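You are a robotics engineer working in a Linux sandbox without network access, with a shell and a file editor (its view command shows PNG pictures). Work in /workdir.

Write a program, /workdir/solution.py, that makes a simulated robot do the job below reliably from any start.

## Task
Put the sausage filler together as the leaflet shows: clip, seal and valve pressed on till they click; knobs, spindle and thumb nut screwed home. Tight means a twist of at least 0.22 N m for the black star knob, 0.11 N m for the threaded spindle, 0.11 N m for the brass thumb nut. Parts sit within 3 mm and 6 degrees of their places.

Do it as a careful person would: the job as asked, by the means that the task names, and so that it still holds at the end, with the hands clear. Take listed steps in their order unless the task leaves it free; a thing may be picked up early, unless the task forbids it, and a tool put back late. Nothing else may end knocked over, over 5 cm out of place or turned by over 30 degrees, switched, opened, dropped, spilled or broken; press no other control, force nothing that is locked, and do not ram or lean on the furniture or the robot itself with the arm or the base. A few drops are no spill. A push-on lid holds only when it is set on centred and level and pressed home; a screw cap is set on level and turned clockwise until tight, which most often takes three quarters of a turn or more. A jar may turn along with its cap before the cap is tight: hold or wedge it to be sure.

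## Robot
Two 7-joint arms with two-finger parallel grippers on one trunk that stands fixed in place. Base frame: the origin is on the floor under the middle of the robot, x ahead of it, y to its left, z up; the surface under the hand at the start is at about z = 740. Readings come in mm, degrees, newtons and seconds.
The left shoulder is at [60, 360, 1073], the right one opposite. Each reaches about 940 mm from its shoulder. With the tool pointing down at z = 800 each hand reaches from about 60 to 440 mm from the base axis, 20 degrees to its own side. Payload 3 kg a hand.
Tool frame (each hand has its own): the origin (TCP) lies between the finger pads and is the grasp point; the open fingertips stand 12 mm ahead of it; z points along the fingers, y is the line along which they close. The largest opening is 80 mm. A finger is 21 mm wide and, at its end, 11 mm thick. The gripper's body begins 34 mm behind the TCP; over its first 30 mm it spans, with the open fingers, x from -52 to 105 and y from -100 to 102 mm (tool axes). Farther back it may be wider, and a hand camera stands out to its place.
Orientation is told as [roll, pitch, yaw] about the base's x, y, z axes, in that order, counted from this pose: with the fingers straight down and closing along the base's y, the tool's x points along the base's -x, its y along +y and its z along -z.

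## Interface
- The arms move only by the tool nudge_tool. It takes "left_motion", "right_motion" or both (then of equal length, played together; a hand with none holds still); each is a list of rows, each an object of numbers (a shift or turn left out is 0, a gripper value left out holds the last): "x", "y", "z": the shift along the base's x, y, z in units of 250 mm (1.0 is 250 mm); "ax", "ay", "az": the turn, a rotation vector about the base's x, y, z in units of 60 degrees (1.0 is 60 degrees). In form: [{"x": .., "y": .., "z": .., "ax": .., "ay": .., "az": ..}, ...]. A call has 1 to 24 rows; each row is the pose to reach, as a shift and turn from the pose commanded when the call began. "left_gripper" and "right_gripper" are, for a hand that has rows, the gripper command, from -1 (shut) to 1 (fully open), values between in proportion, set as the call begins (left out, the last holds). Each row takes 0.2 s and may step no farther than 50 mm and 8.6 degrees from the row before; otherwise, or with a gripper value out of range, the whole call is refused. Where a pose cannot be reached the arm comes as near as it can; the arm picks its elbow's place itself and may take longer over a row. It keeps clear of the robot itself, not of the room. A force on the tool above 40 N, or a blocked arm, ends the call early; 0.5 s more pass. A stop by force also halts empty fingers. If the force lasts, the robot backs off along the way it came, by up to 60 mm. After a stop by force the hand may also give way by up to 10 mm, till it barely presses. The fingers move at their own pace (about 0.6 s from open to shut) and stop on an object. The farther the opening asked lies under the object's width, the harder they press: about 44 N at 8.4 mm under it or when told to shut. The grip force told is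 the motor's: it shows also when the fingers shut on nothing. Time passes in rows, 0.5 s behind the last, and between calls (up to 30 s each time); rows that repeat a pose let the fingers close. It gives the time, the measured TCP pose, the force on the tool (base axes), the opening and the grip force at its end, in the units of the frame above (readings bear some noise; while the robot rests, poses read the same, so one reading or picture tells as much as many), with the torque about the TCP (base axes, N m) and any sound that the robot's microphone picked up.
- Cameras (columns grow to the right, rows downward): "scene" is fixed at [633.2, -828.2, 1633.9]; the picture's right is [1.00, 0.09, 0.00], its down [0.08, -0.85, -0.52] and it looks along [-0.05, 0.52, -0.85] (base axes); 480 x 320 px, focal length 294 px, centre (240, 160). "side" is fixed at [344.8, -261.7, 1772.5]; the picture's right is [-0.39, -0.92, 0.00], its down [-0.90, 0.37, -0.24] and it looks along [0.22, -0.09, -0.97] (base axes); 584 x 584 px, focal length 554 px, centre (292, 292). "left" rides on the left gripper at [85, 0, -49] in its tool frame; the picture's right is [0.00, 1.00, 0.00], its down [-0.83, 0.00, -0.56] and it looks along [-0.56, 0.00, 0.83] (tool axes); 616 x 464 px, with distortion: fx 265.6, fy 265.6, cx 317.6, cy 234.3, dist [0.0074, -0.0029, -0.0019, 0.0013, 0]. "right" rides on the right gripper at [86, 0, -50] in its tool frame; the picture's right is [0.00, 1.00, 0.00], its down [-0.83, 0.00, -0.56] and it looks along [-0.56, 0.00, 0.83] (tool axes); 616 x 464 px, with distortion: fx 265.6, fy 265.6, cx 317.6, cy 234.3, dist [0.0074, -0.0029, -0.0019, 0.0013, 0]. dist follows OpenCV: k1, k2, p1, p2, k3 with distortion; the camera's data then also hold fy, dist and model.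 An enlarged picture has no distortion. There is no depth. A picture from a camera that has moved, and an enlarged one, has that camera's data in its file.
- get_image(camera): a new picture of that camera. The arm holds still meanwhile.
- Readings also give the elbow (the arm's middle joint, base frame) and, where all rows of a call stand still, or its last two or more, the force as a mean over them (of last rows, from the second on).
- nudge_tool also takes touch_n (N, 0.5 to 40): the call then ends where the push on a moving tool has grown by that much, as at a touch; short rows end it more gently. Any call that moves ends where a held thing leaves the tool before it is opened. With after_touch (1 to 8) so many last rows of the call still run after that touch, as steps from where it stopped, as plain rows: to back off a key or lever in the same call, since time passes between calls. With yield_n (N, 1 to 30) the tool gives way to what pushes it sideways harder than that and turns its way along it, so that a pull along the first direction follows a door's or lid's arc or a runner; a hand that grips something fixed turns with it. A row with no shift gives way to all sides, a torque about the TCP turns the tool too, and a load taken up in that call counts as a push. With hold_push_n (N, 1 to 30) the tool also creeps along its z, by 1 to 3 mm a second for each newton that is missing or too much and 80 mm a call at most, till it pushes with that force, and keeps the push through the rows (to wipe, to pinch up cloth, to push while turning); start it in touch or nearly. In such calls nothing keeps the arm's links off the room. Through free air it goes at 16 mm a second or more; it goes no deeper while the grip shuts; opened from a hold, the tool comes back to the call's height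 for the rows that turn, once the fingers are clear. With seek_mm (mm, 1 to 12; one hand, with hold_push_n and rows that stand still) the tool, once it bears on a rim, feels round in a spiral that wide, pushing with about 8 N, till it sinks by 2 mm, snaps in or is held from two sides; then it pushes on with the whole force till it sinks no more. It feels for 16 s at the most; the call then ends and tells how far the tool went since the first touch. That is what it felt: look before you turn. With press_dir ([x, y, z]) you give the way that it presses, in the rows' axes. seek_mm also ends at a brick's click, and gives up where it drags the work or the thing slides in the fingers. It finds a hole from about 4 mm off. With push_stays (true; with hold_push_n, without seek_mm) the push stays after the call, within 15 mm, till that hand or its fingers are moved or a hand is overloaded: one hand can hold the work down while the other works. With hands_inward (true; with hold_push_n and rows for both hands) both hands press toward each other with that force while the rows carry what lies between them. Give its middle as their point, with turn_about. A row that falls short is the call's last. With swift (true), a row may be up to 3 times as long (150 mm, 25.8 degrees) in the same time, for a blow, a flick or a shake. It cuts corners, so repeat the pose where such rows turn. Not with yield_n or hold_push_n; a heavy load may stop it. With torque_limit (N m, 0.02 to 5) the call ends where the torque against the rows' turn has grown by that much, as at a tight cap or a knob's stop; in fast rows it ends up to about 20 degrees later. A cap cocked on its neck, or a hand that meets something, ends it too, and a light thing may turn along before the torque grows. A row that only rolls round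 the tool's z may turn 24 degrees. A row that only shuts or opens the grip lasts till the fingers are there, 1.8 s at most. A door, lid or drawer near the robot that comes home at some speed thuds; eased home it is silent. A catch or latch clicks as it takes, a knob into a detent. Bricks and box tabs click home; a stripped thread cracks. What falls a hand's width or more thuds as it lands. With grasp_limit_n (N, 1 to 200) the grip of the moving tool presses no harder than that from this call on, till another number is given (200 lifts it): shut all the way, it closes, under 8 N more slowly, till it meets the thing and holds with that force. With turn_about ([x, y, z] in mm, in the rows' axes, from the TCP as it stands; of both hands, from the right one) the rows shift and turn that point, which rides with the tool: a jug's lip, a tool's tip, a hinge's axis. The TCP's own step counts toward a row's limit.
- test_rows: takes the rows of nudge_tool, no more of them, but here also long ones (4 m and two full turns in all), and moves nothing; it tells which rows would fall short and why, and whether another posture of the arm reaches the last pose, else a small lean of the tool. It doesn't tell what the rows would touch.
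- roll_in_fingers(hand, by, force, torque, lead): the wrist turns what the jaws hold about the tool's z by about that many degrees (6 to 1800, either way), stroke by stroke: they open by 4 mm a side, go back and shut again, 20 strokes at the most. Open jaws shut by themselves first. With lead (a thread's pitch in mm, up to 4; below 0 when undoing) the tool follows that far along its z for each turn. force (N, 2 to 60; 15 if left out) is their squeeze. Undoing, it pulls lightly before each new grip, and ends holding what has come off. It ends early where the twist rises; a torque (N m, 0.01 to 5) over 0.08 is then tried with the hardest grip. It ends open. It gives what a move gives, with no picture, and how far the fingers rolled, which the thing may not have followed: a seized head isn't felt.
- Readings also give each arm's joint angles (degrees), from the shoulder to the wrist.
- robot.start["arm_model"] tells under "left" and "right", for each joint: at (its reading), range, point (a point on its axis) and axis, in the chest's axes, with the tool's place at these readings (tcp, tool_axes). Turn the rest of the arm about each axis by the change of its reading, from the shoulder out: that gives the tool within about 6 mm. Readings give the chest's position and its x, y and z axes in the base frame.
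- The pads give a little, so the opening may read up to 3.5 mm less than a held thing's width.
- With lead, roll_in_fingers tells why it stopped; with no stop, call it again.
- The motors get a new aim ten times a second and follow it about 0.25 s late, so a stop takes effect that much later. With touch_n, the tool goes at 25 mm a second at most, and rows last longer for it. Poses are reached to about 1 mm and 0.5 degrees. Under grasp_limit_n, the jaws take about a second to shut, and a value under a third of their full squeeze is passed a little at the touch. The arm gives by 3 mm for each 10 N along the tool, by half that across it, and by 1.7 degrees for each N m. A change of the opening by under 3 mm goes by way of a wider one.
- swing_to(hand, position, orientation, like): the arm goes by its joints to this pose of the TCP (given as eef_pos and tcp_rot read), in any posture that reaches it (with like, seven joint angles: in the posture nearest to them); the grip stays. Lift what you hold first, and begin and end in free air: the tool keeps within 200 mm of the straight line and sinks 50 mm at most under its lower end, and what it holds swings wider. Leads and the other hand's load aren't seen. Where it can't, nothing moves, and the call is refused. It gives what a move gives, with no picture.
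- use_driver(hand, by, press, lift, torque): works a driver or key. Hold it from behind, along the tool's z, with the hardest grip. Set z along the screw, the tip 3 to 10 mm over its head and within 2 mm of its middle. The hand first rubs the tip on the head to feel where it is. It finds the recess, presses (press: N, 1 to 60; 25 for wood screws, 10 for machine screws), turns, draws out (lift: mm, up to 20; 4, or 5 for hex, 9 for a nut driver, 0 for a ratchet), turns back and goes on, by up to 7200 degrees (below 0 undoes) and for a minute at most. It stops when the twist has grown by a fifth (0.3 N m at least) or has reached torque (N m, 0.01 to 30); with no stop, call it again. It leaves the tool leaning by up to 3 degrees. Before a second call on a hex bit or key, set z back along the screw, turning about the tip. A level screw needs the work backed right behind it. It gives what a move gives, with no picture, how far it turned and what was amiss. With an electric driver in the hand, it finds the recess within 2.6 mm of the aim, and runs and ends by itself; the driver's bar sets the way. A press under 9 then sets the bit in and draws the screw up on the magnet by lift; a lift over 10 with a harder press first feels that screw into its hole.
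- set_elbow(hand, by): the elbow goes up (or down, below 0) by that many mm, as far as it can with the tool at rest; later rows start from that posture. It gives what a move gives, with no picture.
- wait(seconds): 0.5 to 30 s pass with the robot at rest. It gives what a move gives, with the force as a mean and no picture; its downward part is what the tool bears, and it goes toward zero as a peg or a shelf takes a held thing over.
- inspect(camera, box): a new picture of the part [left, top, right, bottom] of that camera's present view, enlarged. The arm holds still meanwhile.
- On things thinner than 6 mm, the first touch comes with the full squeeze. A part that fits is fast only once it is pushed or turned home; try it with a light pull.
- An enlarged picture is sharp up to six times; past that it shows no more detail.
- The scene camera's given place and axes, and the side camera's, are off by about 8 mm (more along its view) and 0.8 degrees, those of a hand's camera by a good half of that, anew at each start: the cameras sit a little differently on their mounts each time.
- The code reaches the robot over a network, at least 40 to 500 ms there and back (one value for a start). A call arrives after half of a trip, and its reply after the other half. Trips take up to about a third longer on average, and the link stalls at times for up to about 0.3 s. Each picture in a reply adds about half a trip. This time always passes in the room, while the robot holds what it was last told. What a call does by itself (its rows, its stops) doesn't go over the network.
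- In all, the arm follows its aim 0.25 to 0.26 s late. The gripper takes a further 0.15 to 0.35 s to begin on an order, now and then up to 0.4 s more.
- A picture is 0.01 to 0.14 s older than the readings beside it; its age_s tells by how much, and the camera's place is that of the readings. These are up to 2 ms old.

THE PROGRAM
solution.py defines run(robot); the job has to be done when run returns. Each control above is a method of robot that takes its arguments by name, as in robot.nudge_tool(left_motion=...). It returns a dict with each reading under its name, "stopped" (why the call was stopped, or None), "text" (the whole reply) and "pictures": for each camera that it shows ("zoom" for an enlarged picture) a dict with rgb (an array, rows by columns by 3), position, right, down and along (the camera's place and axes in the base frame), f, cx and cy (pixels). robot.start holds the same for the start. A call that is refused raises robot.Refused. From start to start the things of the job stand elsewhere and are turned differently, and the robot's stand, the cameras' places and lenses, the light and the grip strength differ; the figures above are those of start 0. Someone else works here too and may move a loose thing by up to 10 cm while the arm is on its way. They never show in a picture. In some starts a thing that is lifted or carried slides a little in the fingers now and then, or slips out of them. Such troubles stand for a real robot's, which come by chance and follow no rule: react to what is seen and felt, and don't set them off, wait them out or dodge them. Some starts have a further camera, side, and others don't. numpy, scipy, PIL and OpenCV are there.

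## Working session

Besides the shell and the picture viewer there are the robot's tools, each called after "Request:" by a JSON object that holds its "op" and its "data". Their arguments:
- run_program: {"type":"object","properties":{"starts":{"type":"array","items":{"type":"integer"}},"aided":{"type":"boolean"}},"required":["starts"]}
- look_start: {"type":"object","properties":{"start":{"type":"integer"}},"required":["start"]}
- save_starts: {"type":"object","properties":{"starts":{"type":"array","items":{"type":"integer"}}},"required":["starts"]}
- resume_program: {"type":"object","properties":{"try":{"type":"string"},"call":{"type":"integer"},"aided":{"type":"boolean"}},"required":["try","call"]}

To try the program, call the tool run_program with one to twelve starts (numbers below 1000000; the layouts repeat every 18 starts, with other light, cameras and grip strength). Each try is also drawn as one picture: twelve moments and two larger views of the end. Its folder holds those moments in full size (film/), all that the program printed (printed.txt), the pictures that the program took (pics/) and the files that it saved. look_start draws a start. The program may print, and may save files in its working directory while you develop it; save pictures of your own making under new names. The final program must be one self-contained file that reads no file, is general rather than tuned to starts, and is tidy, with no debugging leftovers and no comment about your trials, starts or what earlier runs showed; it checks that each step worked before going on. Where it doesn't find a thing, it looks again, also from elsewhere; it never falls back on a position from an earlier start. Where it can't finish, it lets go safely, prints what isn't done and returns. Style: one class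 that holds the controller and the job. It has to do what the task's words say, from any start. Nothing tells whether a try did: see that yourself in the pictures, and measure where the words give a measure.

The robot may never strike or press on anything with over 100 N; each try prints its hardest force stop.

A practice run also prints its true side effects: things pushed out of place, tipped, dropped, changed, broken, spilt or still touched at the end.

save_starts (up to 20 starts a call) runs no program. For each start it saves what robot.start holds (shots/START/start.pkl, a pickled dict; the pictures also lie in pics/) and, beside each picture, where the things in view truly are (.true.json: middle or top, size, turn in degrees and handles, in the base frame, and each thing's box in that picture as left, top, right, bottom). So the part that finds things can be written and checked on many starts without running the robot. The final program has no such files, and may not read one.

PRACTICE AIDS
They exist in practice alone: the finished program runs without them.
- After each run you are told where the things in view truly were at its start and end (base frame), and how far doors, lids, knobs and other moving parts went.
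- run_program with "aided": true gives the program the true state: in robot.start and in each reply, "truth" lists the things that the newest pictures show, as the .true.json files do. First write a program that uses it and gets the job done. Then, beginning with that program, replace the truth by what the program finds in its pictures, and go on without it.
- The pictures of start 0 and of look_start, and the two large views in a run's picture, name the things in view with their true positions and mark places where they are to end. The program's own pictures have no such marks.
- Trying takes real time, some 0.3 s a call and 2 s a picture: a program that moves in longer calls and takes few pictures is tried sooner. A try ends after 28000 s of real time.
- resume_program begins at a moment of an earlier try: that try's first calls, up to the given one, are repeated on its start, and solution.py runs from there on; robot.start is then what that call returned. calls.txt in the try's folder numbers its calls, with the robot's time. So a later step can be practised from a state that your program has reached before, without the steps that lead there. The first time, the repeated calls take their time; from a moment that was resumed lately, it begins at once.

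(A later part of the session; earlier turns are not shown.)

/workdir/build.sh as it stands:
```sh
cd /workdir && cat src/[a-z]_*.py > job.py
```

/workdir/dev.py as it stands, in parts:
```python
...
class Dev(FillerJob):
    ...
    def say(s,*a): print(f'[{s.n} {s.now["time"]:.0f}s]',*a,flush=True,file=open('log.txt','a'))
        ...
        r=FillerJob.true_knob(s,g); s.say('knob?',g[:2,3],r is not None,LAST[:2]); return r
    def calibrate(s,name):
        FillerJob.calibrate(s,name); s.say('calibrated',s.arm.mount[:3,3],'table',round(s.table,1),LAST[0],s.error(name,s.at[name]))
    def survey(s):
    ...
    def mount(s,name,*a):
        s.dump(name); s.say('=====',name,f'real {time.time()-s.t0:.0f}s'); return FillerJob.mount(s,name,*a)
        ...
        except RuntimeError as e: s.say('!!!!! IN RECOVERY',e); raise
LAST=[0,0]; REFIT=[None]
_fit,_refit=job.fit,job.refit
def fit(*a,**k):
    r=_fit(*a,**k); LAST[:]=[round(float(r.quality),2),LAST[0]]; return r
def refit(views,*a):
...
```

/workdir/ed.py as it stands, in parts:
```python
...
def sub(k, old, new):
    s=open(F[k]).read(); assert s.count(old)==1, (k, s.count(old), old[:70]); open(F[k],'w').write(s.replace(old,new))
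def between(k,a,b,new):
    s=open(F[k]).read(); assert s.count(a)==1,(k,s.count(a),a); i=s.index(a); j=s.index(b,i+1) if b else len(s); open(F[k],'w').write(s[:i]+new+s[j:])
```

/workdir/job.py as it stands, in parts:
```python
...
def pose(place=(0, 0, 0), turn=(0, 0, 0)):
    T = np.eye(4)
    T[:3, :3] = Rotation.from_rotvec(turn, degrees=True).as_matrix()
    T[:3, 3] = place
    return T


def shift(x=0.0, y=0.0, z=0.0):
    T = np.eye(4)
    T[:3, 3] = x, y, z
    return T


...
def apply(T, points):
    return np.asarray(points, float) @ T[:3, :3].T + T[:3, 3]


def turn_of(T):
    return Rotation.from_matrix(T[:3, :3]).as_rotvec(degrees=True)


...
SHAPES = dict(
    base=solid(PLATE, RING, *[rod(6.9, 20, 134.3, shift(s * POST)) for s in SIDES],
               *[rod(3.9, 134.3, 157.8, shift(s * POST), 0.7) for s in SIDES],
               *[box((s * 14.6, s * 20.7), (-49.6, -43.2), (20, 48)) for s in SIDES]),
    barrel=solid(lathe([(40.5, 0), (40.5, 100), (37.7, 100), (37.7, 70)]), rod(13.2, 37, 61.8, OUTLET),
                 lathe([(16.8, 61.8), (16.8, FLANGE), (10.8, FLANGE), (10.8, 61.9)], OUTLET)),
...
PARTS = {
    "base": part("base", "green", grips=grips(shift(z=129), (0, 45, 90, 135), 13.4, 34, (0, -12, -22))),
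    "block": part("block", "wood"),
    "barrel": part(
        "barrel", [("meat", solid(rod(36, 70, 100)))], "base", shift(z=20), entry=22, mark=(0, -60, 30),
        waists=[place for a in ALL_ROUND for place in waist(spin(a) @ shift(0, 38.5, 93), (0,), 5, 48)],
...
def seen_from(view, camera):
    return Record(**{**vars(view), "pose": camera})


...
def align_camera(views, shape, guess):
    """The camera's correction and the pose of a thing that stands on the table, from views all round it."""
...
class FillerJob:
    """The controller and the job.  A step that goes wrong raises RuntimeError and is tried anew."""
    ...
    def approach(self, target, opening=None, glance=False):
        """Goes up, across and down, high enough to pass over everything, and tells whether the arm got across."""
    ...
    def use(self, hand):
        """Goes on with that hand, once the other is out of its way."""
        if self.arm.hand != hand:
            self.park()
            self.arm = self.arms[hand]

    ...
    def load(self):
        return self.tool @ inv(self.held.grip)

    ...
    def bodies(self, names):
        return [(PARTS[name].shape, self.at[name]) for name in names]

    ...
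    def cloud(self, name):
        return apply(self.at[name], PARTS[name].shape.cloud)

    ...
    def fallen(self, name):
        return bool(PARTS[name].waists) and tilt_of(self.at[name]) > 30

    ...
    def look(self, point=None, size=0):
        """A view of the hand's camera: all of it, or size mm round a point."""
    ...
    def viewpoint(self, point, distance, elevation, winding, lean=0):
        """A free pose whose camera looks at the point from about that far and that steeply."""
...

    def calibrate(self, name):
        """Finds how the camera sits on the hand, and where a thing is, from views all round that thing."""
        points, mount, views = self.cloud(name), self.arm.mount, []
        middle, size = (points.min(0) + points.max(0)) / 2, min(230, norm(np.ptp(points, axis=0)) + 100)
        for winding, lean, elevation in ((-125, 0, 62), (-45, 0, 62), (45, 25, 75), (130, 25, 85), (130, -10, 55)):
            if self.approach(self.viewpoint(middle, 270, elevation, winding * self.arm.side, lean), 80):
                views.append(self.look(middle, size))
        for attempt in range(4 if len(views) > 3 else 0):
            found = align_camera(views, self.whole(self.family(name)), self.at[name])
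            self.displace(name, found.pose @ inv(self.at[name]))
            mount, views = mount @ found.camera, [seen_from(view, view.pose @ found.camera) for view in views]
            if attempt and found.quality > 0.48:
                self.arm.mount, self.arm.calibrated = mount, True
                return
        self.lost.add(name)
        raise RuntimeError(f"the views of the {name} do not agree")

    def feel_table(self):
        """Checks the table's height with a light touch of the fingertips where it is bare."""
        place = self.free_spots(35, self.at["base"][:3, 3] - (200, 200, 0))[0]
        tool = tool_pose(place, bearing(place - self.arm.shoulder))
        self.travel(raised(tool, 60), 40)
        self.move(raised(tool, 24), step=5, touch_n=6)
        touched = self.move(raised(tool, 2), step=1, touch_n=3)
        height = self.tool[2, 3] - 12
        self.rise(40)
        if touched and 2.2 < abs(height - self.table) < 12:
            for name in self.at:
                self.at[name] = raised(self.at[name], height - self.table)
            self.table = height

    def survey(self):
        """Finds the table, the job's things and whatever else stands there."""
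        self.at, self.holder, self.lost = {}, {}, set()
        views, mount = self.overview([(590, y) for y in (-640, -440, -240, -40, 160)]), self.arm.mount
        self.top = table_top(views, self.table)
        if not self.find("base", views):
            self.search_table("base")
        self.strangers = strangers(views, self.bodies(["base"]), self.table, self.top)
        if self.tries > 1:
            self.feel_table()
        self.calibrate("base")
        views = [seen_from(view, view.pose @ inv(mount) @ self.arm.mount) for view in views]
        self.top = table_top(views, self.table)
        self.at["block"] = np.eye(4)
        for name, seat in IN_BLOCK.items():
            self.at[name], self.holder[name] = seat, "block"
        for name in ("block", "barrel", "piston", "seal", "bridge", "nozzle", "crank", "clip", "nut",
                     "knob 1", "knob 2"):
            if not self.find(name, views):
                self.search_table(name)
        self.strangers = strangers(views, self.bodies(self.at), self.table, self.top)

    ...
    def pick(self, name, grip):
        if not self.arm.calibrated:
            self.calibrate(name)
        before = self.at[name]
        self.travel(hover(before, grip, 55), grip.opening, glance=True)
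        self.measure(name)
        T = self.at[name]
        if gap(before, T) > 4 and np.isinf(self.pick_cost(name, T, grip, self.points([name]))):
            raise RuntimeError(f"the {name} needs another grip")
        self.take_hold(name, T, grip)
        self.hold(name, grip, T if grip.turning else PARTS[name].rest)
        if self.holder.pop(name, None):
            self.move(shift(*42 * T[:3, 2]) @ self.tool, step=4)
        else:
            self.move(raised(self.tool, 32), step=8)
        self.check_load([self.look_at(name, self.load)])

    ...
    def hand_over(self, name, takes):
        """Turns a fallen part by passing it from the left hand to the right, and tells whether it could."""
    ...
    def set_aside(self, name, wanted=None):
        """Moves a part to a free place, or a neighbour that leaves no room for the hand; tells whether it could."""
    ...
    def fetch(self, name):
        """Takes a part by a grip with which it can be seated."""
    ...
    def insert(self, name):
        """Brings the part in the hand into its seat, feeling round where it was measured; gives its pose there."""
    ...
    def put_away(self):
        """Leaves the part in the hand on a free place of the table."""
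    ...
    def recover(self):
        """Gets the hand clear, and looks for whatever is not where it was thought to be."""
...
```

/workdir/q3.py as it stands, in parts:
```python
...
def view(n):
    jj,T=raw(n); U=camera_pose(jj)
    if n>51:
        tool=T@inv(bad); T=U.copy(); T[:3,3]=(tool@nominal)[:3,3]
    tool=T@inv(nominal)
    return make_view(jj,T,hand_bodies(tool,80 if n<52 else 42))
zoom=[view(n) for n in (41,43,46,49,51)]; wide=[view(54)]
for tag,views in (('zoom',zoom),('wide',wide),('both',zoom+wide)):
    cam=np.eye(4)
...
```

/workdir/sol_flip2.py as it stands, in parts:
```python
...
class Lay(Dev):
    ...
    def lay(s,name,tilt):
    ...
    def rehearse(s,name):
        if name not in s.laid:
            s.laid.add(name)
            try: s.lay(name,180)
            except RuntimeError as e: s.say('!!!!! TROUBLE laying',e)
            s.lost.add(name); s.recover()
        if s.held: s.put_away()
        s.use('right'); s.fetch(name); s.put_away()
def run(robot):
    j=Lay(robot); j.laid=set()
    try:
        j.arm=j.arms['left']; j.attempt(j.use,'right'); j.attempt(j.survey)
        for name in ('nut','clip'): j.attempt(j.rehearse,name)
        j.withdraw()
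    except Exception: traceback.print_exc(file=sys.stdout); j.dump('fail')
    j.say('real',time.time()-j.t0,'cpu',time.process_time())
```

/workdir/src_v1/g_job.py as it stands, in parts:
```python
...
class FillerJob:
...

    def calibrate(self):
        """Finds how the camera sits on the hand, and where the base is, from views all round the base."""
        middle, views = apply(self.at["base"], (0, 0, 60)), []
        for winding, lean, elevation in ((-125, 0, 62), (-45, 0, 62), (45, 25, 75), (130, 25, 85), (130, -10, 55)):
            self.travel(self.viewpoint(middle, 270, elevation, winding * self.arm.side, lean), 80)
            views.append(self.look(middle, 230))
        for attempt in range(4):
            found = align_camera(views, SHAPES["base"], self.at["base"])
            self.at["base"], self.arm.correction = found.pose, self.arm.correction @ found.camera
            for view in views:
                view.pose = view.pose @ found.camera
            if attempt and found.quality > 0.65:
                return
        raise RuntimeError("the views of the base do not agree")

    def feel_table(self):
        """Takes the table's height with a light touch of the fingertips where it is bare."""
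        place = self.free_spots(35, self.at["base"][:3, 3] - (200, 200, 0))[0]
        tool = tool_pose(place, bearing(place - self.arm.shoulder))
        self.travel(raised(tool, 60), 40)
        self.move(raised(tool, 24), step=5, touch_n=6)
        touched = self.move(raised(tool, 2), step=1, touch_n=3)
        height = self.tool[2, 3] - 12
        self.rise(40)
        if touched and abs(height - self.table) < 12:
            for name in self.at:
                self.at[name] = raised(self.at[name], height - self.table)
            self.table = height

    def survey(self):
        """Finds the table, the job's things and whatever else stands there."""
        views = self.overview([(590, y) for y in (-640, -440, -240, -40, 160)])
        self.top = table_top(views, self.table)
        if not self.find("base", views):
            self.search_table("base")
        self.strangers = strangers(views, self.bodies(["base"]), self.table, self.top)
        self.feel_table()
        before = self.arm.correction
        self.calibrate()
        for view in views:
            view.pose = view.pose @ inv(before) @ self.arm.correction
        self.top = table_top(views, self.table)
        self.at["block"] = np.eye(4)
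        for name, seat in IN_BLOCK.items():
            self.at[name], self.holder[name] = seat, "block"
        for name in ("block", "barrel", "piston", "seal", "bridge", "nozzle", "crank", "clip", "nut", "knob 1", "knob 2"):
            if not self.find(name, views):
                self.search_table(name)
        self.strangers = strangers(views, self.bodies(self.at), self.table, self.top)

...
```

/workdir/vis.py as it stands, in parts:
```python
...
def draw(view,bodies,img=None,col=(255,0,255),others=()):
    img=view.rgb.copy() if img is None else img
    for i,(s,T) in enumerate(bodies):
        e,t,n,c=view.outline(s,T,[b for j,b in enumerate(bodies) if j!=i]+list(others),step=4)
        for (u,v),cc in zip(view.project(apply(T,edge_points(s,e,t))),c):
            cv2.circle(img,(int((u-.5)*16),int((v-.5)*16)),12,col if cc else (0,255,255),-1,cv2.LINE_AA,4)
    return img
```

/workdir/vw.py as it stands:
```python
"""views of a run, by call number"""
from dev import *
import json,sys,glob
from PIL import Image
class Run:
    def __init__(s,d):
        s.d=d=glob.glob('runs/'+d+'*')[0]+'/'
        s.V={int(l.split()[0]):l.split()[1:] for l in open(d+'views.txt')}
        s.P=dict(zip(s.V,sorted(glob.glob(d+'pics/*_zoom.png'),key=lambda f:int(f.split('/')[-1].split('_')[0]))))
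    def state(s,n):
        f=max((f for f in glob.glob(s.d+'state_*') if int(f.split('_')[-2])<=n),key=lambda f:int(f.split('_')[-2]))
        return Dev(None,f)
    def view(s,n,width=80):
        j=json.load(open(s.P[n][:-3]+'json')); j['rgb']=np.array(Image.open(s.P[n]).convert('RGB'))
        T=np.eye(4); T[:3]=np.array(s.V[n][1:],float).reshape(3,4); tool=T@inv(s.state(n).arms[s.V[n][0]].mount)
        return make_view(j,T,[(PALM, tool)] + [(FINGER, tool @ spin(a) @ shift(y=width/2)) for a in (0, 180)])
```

```bash
cd /workdir && sed -i '/^print(.nut/,$d' q3.py && python - <<'E'
s=open('/workdir/q3.py').read()
i=s.index('for tag,views')
s=s[:i]+'''for tag,views in (('wide',wide),('both',zoom+wide)):
  for z0 in (10,0,-10,-20):
    cam=shift(z=z0)
    for reaches in ((12,10,8,6,5),(5,4,3,2),(3,2,1.5,1.5)):
        f=fit([seen_from(v,v.pose@cam) for v in views],j.bodies(j.at),j.at['nut'],(0,)*6,reaches,(),(4,4,8,.5,.5,.5)); cam=cam@f.camera
    print(tag,z0,(nominal@cam)[:3,3],cam[:3,3],turn_of(cam),round(f.quality,2),f.count)
ims=[cv2.resize(draw(seen_from(v,v.pose@cam),j.bodies(j.at),[]),(616,464)) for v in zoom+wide]
cv2.imwrite('m.png',np.vstack([np.hstack(ims[:3]),np.hstack(ims[3:])])[...,::-1])
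print('bad',(inv(nominal)@bad)[:3,3],turn_of(inv(nominal)@bad))
'''
open('/workdir/q3.py','w').write(s)
E
python q3.py; grep -h " side base" runs/045_start1024/log.txt | sed -E 's/\[ +/[/g; s/ +/ /g; s/.*q0/q0/; s/err.*cam//' | head; python - <<'E'
import sys; sys.path.insert(0,'/workdir')
from dev import *
import glob
for f in sorted(glob.glob('/workdir/runs/045*/state_*_nut.pkl')):
    d=pickle.load(open(f,'rb')); print(f[18:27],d['arms']['left'].mount[:3,3],d['arms']['right'].mount[:3,3])
E
```

```text
wide 10 [ 85.3   1.  -44.2] [ 1.  -2.8  4.5] [-0.8 -0.1 -0.1] 0.37 1163
wide 0 [ 88.9  -0.9 -52.6] [-0.9 -1.1 -4.4] [-0.2  0.4 -0.1] 0.51 1177
wide -10 [ 90.9   0.2 -59.5] [  0.2   1.1 -11.3] [-0.5  0.  -0.5] 0.78 1126
wide -20 [ 93.7   1.2 -65.4] [  1.2   2.1 -17.8] [-0.1 -0.1 -0.6] 0.47 1099
both 10 [ 87.   -3.4 -45.9] [-3.4 -3.3  2.1] [-0.8  0.8  0.4] 0.45 1676
both 0 [ 85.8  -4.3 -57.5] [-4.3  4.2 -6.8] [0.6 1.  0.1] 0.45 1637
both -10 [ 86.9  -3.2 -62.6] [ -3.2   6.2 -11.7] [ 0.5  0.8 -0.3] 0.57 1635
both -20 [ 86.6  -2.4 -67.7] [ -2.4   9.3 -15.7] [ 1.2  0.5 -0.2] 0.56 1613
bad [  8.7  10.9 -18.7] [ 1.3 -1.8 -1.3]
q0.80  [472.4 -20.2 946.1] [-2.5 3.9 3.6]
q0.84  [471.2 -22.1 945.8] [-1.9 1. 1.6]
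q0.86  [584.5 67.8 901.5] [-1.6 1.7 1.2]
q0.81  [588.2 68.3 902.4] [1.1 1.1 1. ]
q0.83  [783.8 44.3 930.2] [-0.2 0.6 0. ]
q0.82  [793.8 82.4 1042.3] [0. -0.4 0.6]
q0.83  [792.9 81.5 1042. ] [-0.4 -0.7 0.1]
q0.78  [794.9 77.8 971.1] [0.6 -0.6 -0.6]
q0.81  [785.6 59.6 977.7] [-0.6 -0.2 0.5]
q0.74  [785.6 78.3 1009.6] [-1.2 0.7 -0.5]
start1022 [ 95.2   1.6 -42.9] [ 84.2   0.7 -53.7]
start1023 [ 91.8   3.6 -47. ] [ 88.8  -2.  -54.1]
start1023 [ 91.8   3.6 -47. ] [ 88.8  -2.  -54.1]
start1024 [ 90.2  -0.5 -59.4] [ 85.3  -0.8 -51.4]
start1025 [ 91.7  -3.9 -50.6] [ 86.6   3.4 -54.3]
start1026 [ 90.1   1.  -47.5] [ 84.2   2.3 -51.2]
start1027 [ 84.3  -1.9 -50.7] [ 83.2  -5.4 -51.9]
start1028 [ 84.5  -4.4 -46.7] [ 90.1  -7.6 -52.2]
start1029 [ 85.4  -3.7 -46.3] [ 87.7   5.3 -52.1]
start1030 [ 91.6   2.8 -51.1] [ 84.7  -0.9 -53. ]
start1031 [ 88.7   2.4 -48.9] [ 89.6  -0.5 -47.3]
start1032 [ 92.6   7.9 -53.3] [ 90.8   0.4 -56.8]
```

```bash
cd /workdir && python - <<'E'
import sys,re; sys.path.insert(0,'/workdir')
from ed import *
between('G','    def calibrate(self, name):','    def feel_table(self):','''    def calibrate(self):
        """Finds how the camera sits on the hand, and where the base is, from views all round the base."""
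        middle, mount, views = apply(self.at["base"], (0, 5, 80)), self.arm.mount, []
        for winding, lean, elevation in ((-125, 0, 62), (-45, 0, 62), (45, 25, 75), (130, 25, 85), (130, -10, 55)):
            self.approach(self.viewpoint(middle, 270, elevation, winding, lean), 80)
            views.append(self.look(middle, 230))
        for attempt in range(4):
            found = align_camera(views, SHAPES["base"], self.at["base"])
            self.at["base"], mount = found.pose, mount @ found.camera
            views = [seen_from(view, view.pose @ found.camera) for view in views]
            if attempt and found.quality > 0.48:
                self.arm.mount, self.arm.calibrated = mount, True
                return
        raise RuntimeError("the views of the base do not agree")

    def match_camera(self, point):
        """Finds how the camera sits on the second hand, from wide views of the things that the first has measured."""
        views, fits = [], []
        for winding in (100, 45, -10):
            self.approach(self.viewpoint(point, 230, 62, winding), 80)
            views.append(self.look())
        for depth in (-16, -8, 0, 8):
            camera = shift(z=depth)
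            for reaches in ((10, 8, 6, 5), (4, 3, 2, 1.5)):
                found = fit([seen_from(view, view.pose @ camera) for view in views], self.bodies(self.at),
                            self.at["base"], (0,) * 6, reaches, (), (4, 4, 8, 0.5, 0.5, 0.5))
                camera = camera @ found.camera
            fits.append((found.quality, camera))
        quality, camera = max(fits, key=lambda pair: pair[0])
        if quality < 0.4:
            raise RuntimeError("the views of the two hands do not agree")
        self.arm.mount, self.arm.calibrated = self.arm.mount @ camera, True

''')
sub('G','self.calibrate("base")','self.calibrate()')
sub('I','self.calibrate(name)','self.match_camera(self.cloud(name).mean(0))')
sub('dev','''    def calibrate(s,name):
        FillerJob.calibrate(s,name); s.say(''','''    def match_camera(s,p):
        m=s.arm.mount; FillerJob.match_camera(s,p); s.say('matched',m[:3,3],'->',s.arm.mount[:3,3],turn_of(inv(m)@s.arm.mount),FITS[-8:][1::2])
    def calibrate(s,name='base'):
        FillerJob.calibrate(s); s.say(''')
sub('dev','LAST=[0,0];','FITS=[]; LAST=[0,0];')
sub('dev','LAST[:]=[round(float(r.quality),2),LAST[0]];','LAST[:]=[round(float(r.quality),2),LAST[0]]; FITS.append(LAST[0]);')
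s=open('sol_flip2.py').read()
s=s.replace('''        if name not in s.laid:
            s.laid.add(name)
            try: s.lay(name,180)
            except RuntimeError as e: s.say('!!!!! TROUBLE laying',e)
            s.lost.add(name); s.recover()
        if s.held: s.put_away()
        s.use('right'); s.fetch(name); s.put_away()
''','''        if s.held: s.put_away()
        if name not in s.laid:
            s.use('right'); s.lay(name,180); s.laid.add(name)
            s.lost.add(name); s.recover()
        wanted=[g for g in PARTS[name].grips if g.seats]
        for _ in range(4):
            s.use('right')
            if not s.fallen(name): return
            if s.hand_over(name,wanted): s.put_away(); return
            if not s.set_aside(name,wanted): raise RuntimeError('no way')
''')
open('sol_flip2.py','w').write(s)
from job import *
c=SHAPES['base'].cloud; print((c.min(0)+c.max(0))/2, norm(np.ptp(c,axis=0)))
E
sh build.sh; awk 'length>120' job.py; cp sol_flip2.py solution.py; grep -n "def survey" -A12 src/g_job.py
```

```text
[ 0.   5.5 81.8] 274.68046890887604
420:    def survey(self):
421-        """Finds the table, the job's things and whatever else stands there."""
422-        self.at, self.holder, self.lost = {}, {}, set()
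423-        views, mount = self.overview([(590, y) for y in (-640, -440, -240, -40, 160)]), self.arm.mount
424-        self.top = table_top(views, self.table)
425-        if not self.find("base", views):
426-            self.search_table("base")
427-        self.strangers = strangers(views, self.bodies(["base"]), self.table, self.top)
428-        if self.tries > 1:
429-            self.feel_table()
430-        self.calibrate()
431-        views = [seen_from(view, view.pose @ inv(mount) @ self.arm.mount) for view in views]
432-        self.top = table_top(views, self.table)
```

Request:
{"op": "run_program", "data": {"starts": [1024,1028], "aided": true}}

```text
start 1024: the program ran to its end; ended at 1090 s after 391 calls; force stops 0; side effects: none; picture: runs/047_start1024/film.png
truly, at the start (base frame, mm): green filler base middle [822.0, -309.0, 819.0], turned 21.0 degrees; filled steel barrel middle [837.0, -61.0, 790.0], turned 104.0 degrees; white nozzle middle [584.0, -214.0, 754.0], turned 99.0 degrees; white piston middle [683.0, 147.0, 760.0], turned 90.0 degrees; green bridge bar middle [666.0, -409.0, 747.0], turned -90.0 degrees; crank middle [549.0, -542.0, 762.0], turned -80.0 degrees; red nozzle clip middle [775.0, -179.0, 764.0], turned 24.0 degrees; orange seal ring middle [644.0, 27.0, 744.0], turned 145.0 degrees; blue air valve middle [843.0, -476.0, 781.0], turned -61.0 degrees; black star knob middle [599.0, -385.0, 753.0], turned -147.0 degrees; black star knob middle [573.0, -455.0, 753.0], turned 19.0 degrees; threaded spindle middle [888.0, -450.0, 803.0], turned -61.0 degrees; brass thumb nut middle [667.0, -117.0, 751.0], turned -154.0 degrees; black crown knob middle [698.0, 315.0, 753.0], turned -90.0 degrees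; three-armed crown middle [603.0, 285.0, 749.0], turned -90.0 degrees; steel skewer middle [578.0, 405.0, 823.0], turned -90.0 degrees
truly, at the end (base frame, mm): green filler base middle [822.0, -309.0, 819.0], turned 21.0 degrees; filled steel barrel middle [837.0, -61.0, 790.0], turned 104.0 degrees; white nozzle middle [584.0, -214.0, 754.0], turned 99.0 degrees; white piston middle [683.0, 147.0, 760.0], turned 90.0 degrees; green bridge bar middle [666.0, -409.0, 747.0], turned -90.0 degrees; crank middle [549.0, -542.0, 762.0], turned -80.0 degrees; red nozzle clip middle [674.0, -599.0, 764.0], turned -93.0 degrees; orange seal ring middle [644.0, 27.0, 744.0], turned 145.0 degrees; blue air valve middle [843.0, -476.0, 781.0], turned -61.0 degrees; black star knob middle [599.0, -385.0, 753.0], turned -147.0 degrees; black star knob middle [573.0, -455.0, 753.0], turned 19.0 degrees; threaded spindle middle [888.0, -450.0, 803.0], turned -61.0 degrees; brass thumb nut middle [625.0, -699.0, 751.0], turned 13.0 degrees; blue dripping dish middle [190.0, -673.0, 754.0], turned -180.0 degrees; rotisserie middle [40.0, -838.0, 807.0], turned -180.0 degrees; spit fork middle [29.0, -713.0, 753.0], turned -180.0 degrees

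start 1028: the program ran to its end; ended at 999 s after 387 calls; force stops 0; side effects: none; picture: runs/047_start1028/film.png
truly, at the start (base frame, mm): green filler base middle [768.0, -214.0, 819.0], turned 6.0 degrees; filled steel barrel middle [547.0, 134.0, 790.0], turned 124.0 degrees; white nozzle middle [509.0, -75.0, 754.0], turned 60.0 degrees; white piston middle [788.0, 48.0, 760.0], turned 144.0 degrees; green bridge bar middle [615.0, -445.0, 747.0], turned -104.0 degrees; crank middle [512.0, -293.0, 762.0], turned -104.0 degrees; red nozzle clip middle [600.0, -208.0, 764.0], turned -31.0 degrees; orange seal ring middle [618.0, -38.0, 744.0], turned -31.0 degrees; blue air valve middle [816.0, -390.0, 781.0], turned -100.0 degrees; black star knob middle [641.0, -592.0, 753.0], turned 145.0 degrees; black star knob middle [709.0, -394.0, 753.0], turned 158.0 degrees; threaded spindle middle [867.0, -399.0, 803.0], turned -100.0 degrees; brass thumb nut middle [810.0, -496.0, 751.0], turned -141.0 degrees; three-armed crown middle [553.0, 285.0, 749.0], turned -90.0 degrees; black crown knob middle [648.0, 315.0, 753.0], turned -90.0 degrees; steel skewer middle [528.0, 405.0, 823.0], turned -90.0 degrees
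truly, at the end (base frame, mm): green filler base middle [768.0, -214.0, 819.0], turned 6.0 degrees; filled steel barrel middle [547.0, 134.0, 790.0], turned 124.0 degrees; white nozzle middle [509.0, -75.0, 754.0], turned 60.0 degrees; white piston middle [788.0, 48.0, 760.0], turned 144.0 degrees; green bridge bar middle [615.0, -445.0, 747.0], turned -104.0 degrees; crank middle [512.0, -293.0, 762.0], turned -104.0 degrees; red nozzle clip middle [551.0, -626.0, 764.0], turned 84.0 degrees; orange seal ring middle [618.0, -38.0, 744.0], turned -31.0 degrees; blue air valve middle [816.0, -390.0, 781.0], turned -100.0 degrees; black star knob middle [641.0, -592.0, 753.0], turned 145.0 degrees; black star knob middle [709.0, -394.0, 753.0], turned 158.0 degrees; threaded spindle middle [867.0, -399.0, 803.0], turned -100.0 degrees; brass thumb nut middle [575.0, -724.0, 751.0], turned -72.0 degrees; blue dripping dish middle [140.0, -673.0, 754.0], turned -180.0 degrees; rotisserie middle [-10.0, -838.0, 807.0], turned -180.0 degrees
```

```bash
cd /workdir; for r in 1024 1028; do grep -E "matched|calibrated|TROUBLE|take over|taken|real|out of reach|swing|cannot|parked right \[[3-6]" runs/047_start$r/log.txt | sed -E 's/\[ +/[/g; s/ +/ /g' | cut -c1-190; done; uptime; df -h /workdir | tail -1
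```

```text
[26 68s] calibrated [85.6 -0.3 -51.8] table 740.0 0.88 err [0.5 0.5 -0. ] yaw -0.3 tilt 0.0/0
[49 156s] matched [85.5 0. -49.5] -> [89.5 -0. -59.6] [-0. 0.1 -0.6] [0.47, 0.6, 0.38, 0.3]
[63 191s] take over nut [586.4 26.7 1050.8] lean 87 [-56.0, 89.1, 87.7, 131.7, -2.6, 9.1, -58.7]
[80 242s] taken [590.1 -698.6 1133.4] 15.5
[169 486s] take over nut [589.2 13.8 1051.6] lean 90 [-48.9, 52.3, 78.6, 121.3, 68.2, 38.3, -135.9]
[189 540s] taken [590.5 -699.2 1133. ] 23.0
[247 679s] take over clip [589.5 34.8 1051.7] lean 87 [-32.0, 25.0, 51.1, 120.2, 85.4, 63.9, -107.7]
[269 733s] taken [589.6 -699. 1133.2] 37.4
[360 1012s] take over clip [589.2 33.2 1049.9] lean 89 [-11.5, 19.1, 27.9, 121.2, 95.2, 73.2, -110.1]
[381 1064s] taken [591. -699.3 1132.7] 37.4
[391 1089s] real 1047.8280110359192 cpu 376.593576154
[26 60s] calibrated [90. -6.8 -52.1] table 740.0 0.89 err [0.6 0.3 -0. ] yaw -0.3 tilt 0.0/0
[72 192s] matched [85.5 0. -49.5] -> [81.3 -0.4 -47.3] [0.2 -0.3 0.1] [0.43, 0.57, 0.7, 0.72]
[87 228s] take over nut [537.3 24.4 1042.1] lean 81 [-6.3, 16.0, 23.7, 121.7, 81.0, 77.5, -96.7]
[106 271s] taken [541.6 -699.9 1133.9] 14.9
[198 500s] take over nut [541.8 13.3 1050.9] lean 89 [8.6, 11.5, 10.0, 129.1, 102.5, 76.7, -112.4]
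[218 548s] taken [542.1 -699.3 1133.7] 23.6
[248 620s] take over clip [544.7 32.4 1056.1] lean 86 [-59.8, 86.4, 88.6, 141.5, 0.5, 0.0, -15.9]
[268 669s] taken [541.9 -700.6 1133.4] 37.5
[358 925s] take over clip [540. 34.5 1050.1] lean 89 [-61.4, 99.2, 85.7, 136.7, -25.2, 15.8, -44.7]
[377 978s] taken [541.7 -699.1 1132.9] 37.6
[387 999s] real 1001.4159605503082 cpu 375.557836445
 23:23:28 up  7:05,  0 users,  load average: 0.06, 0.51, 0.52
/dev/vda        252G  5.5G   76G   7% /
```

```bash
cd /workdir && rm -rf src_v7 && cp -r src src_v7 && cp job.py solution.py && python -c "import ast;ast.parse(open('solution.py').read())" && head -30 solution.py && grep -n "print(" solution.py
```

```text
"""Puts the sausage filler together in the order of its leaflet.

Every part is found by fitting its known shape to pictures of the hand cameras.  Lengths are in mm and
angles in degrees; a pose is a 4 x 4 matrix in the robot's base frame unless said otherwise.
"""
import heapq
import itertools
from contextlib import contextmanager, suppress
from types import SimpleNamespace as Record

import cv2
import numpy as np
from numpy.linalg import inv, norm
from scipy.spatial import ConvexHull, KDTree
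from scipy.spatial.transform import Rotation

cv2.setNumThreads(1)


# ---------------------------------------------------------------------------------------------- poses

def pose(place=(0, 0, 0), turn=(0, 0, 0)):
    T = np.eye(4)
    T[:3, :3] = Rotation.from_rotvec(turn, degrees=True).as_matrix()
    T[:3, 3] = place
    return T


def shift(x=0.0, y=0.0, z=0.0):
    T = np.eye(4)
591:def footprint(shape, T, size, origin):
603:    return np.max([np.zeros(size, np.uint8)] + [footprint(*body, size, (XS[0], YS[0])) for body in bodies], axis=0)
617:        masks = [footprint(shape, spin(yaw) @ T, (2 * half + 1,) * 2, -half * CELL) for _, shape, T in patches]
2257:                print(f"Trying again, since {trouble}.")
2273:            print("The filler is put together.")
2275:            print(f"Giving up, since {trouble}. Not done:", ", ".join(STEPS[len(self.done):]))
2280:            print(f"The hand is not clear, since {trouble}.")
```

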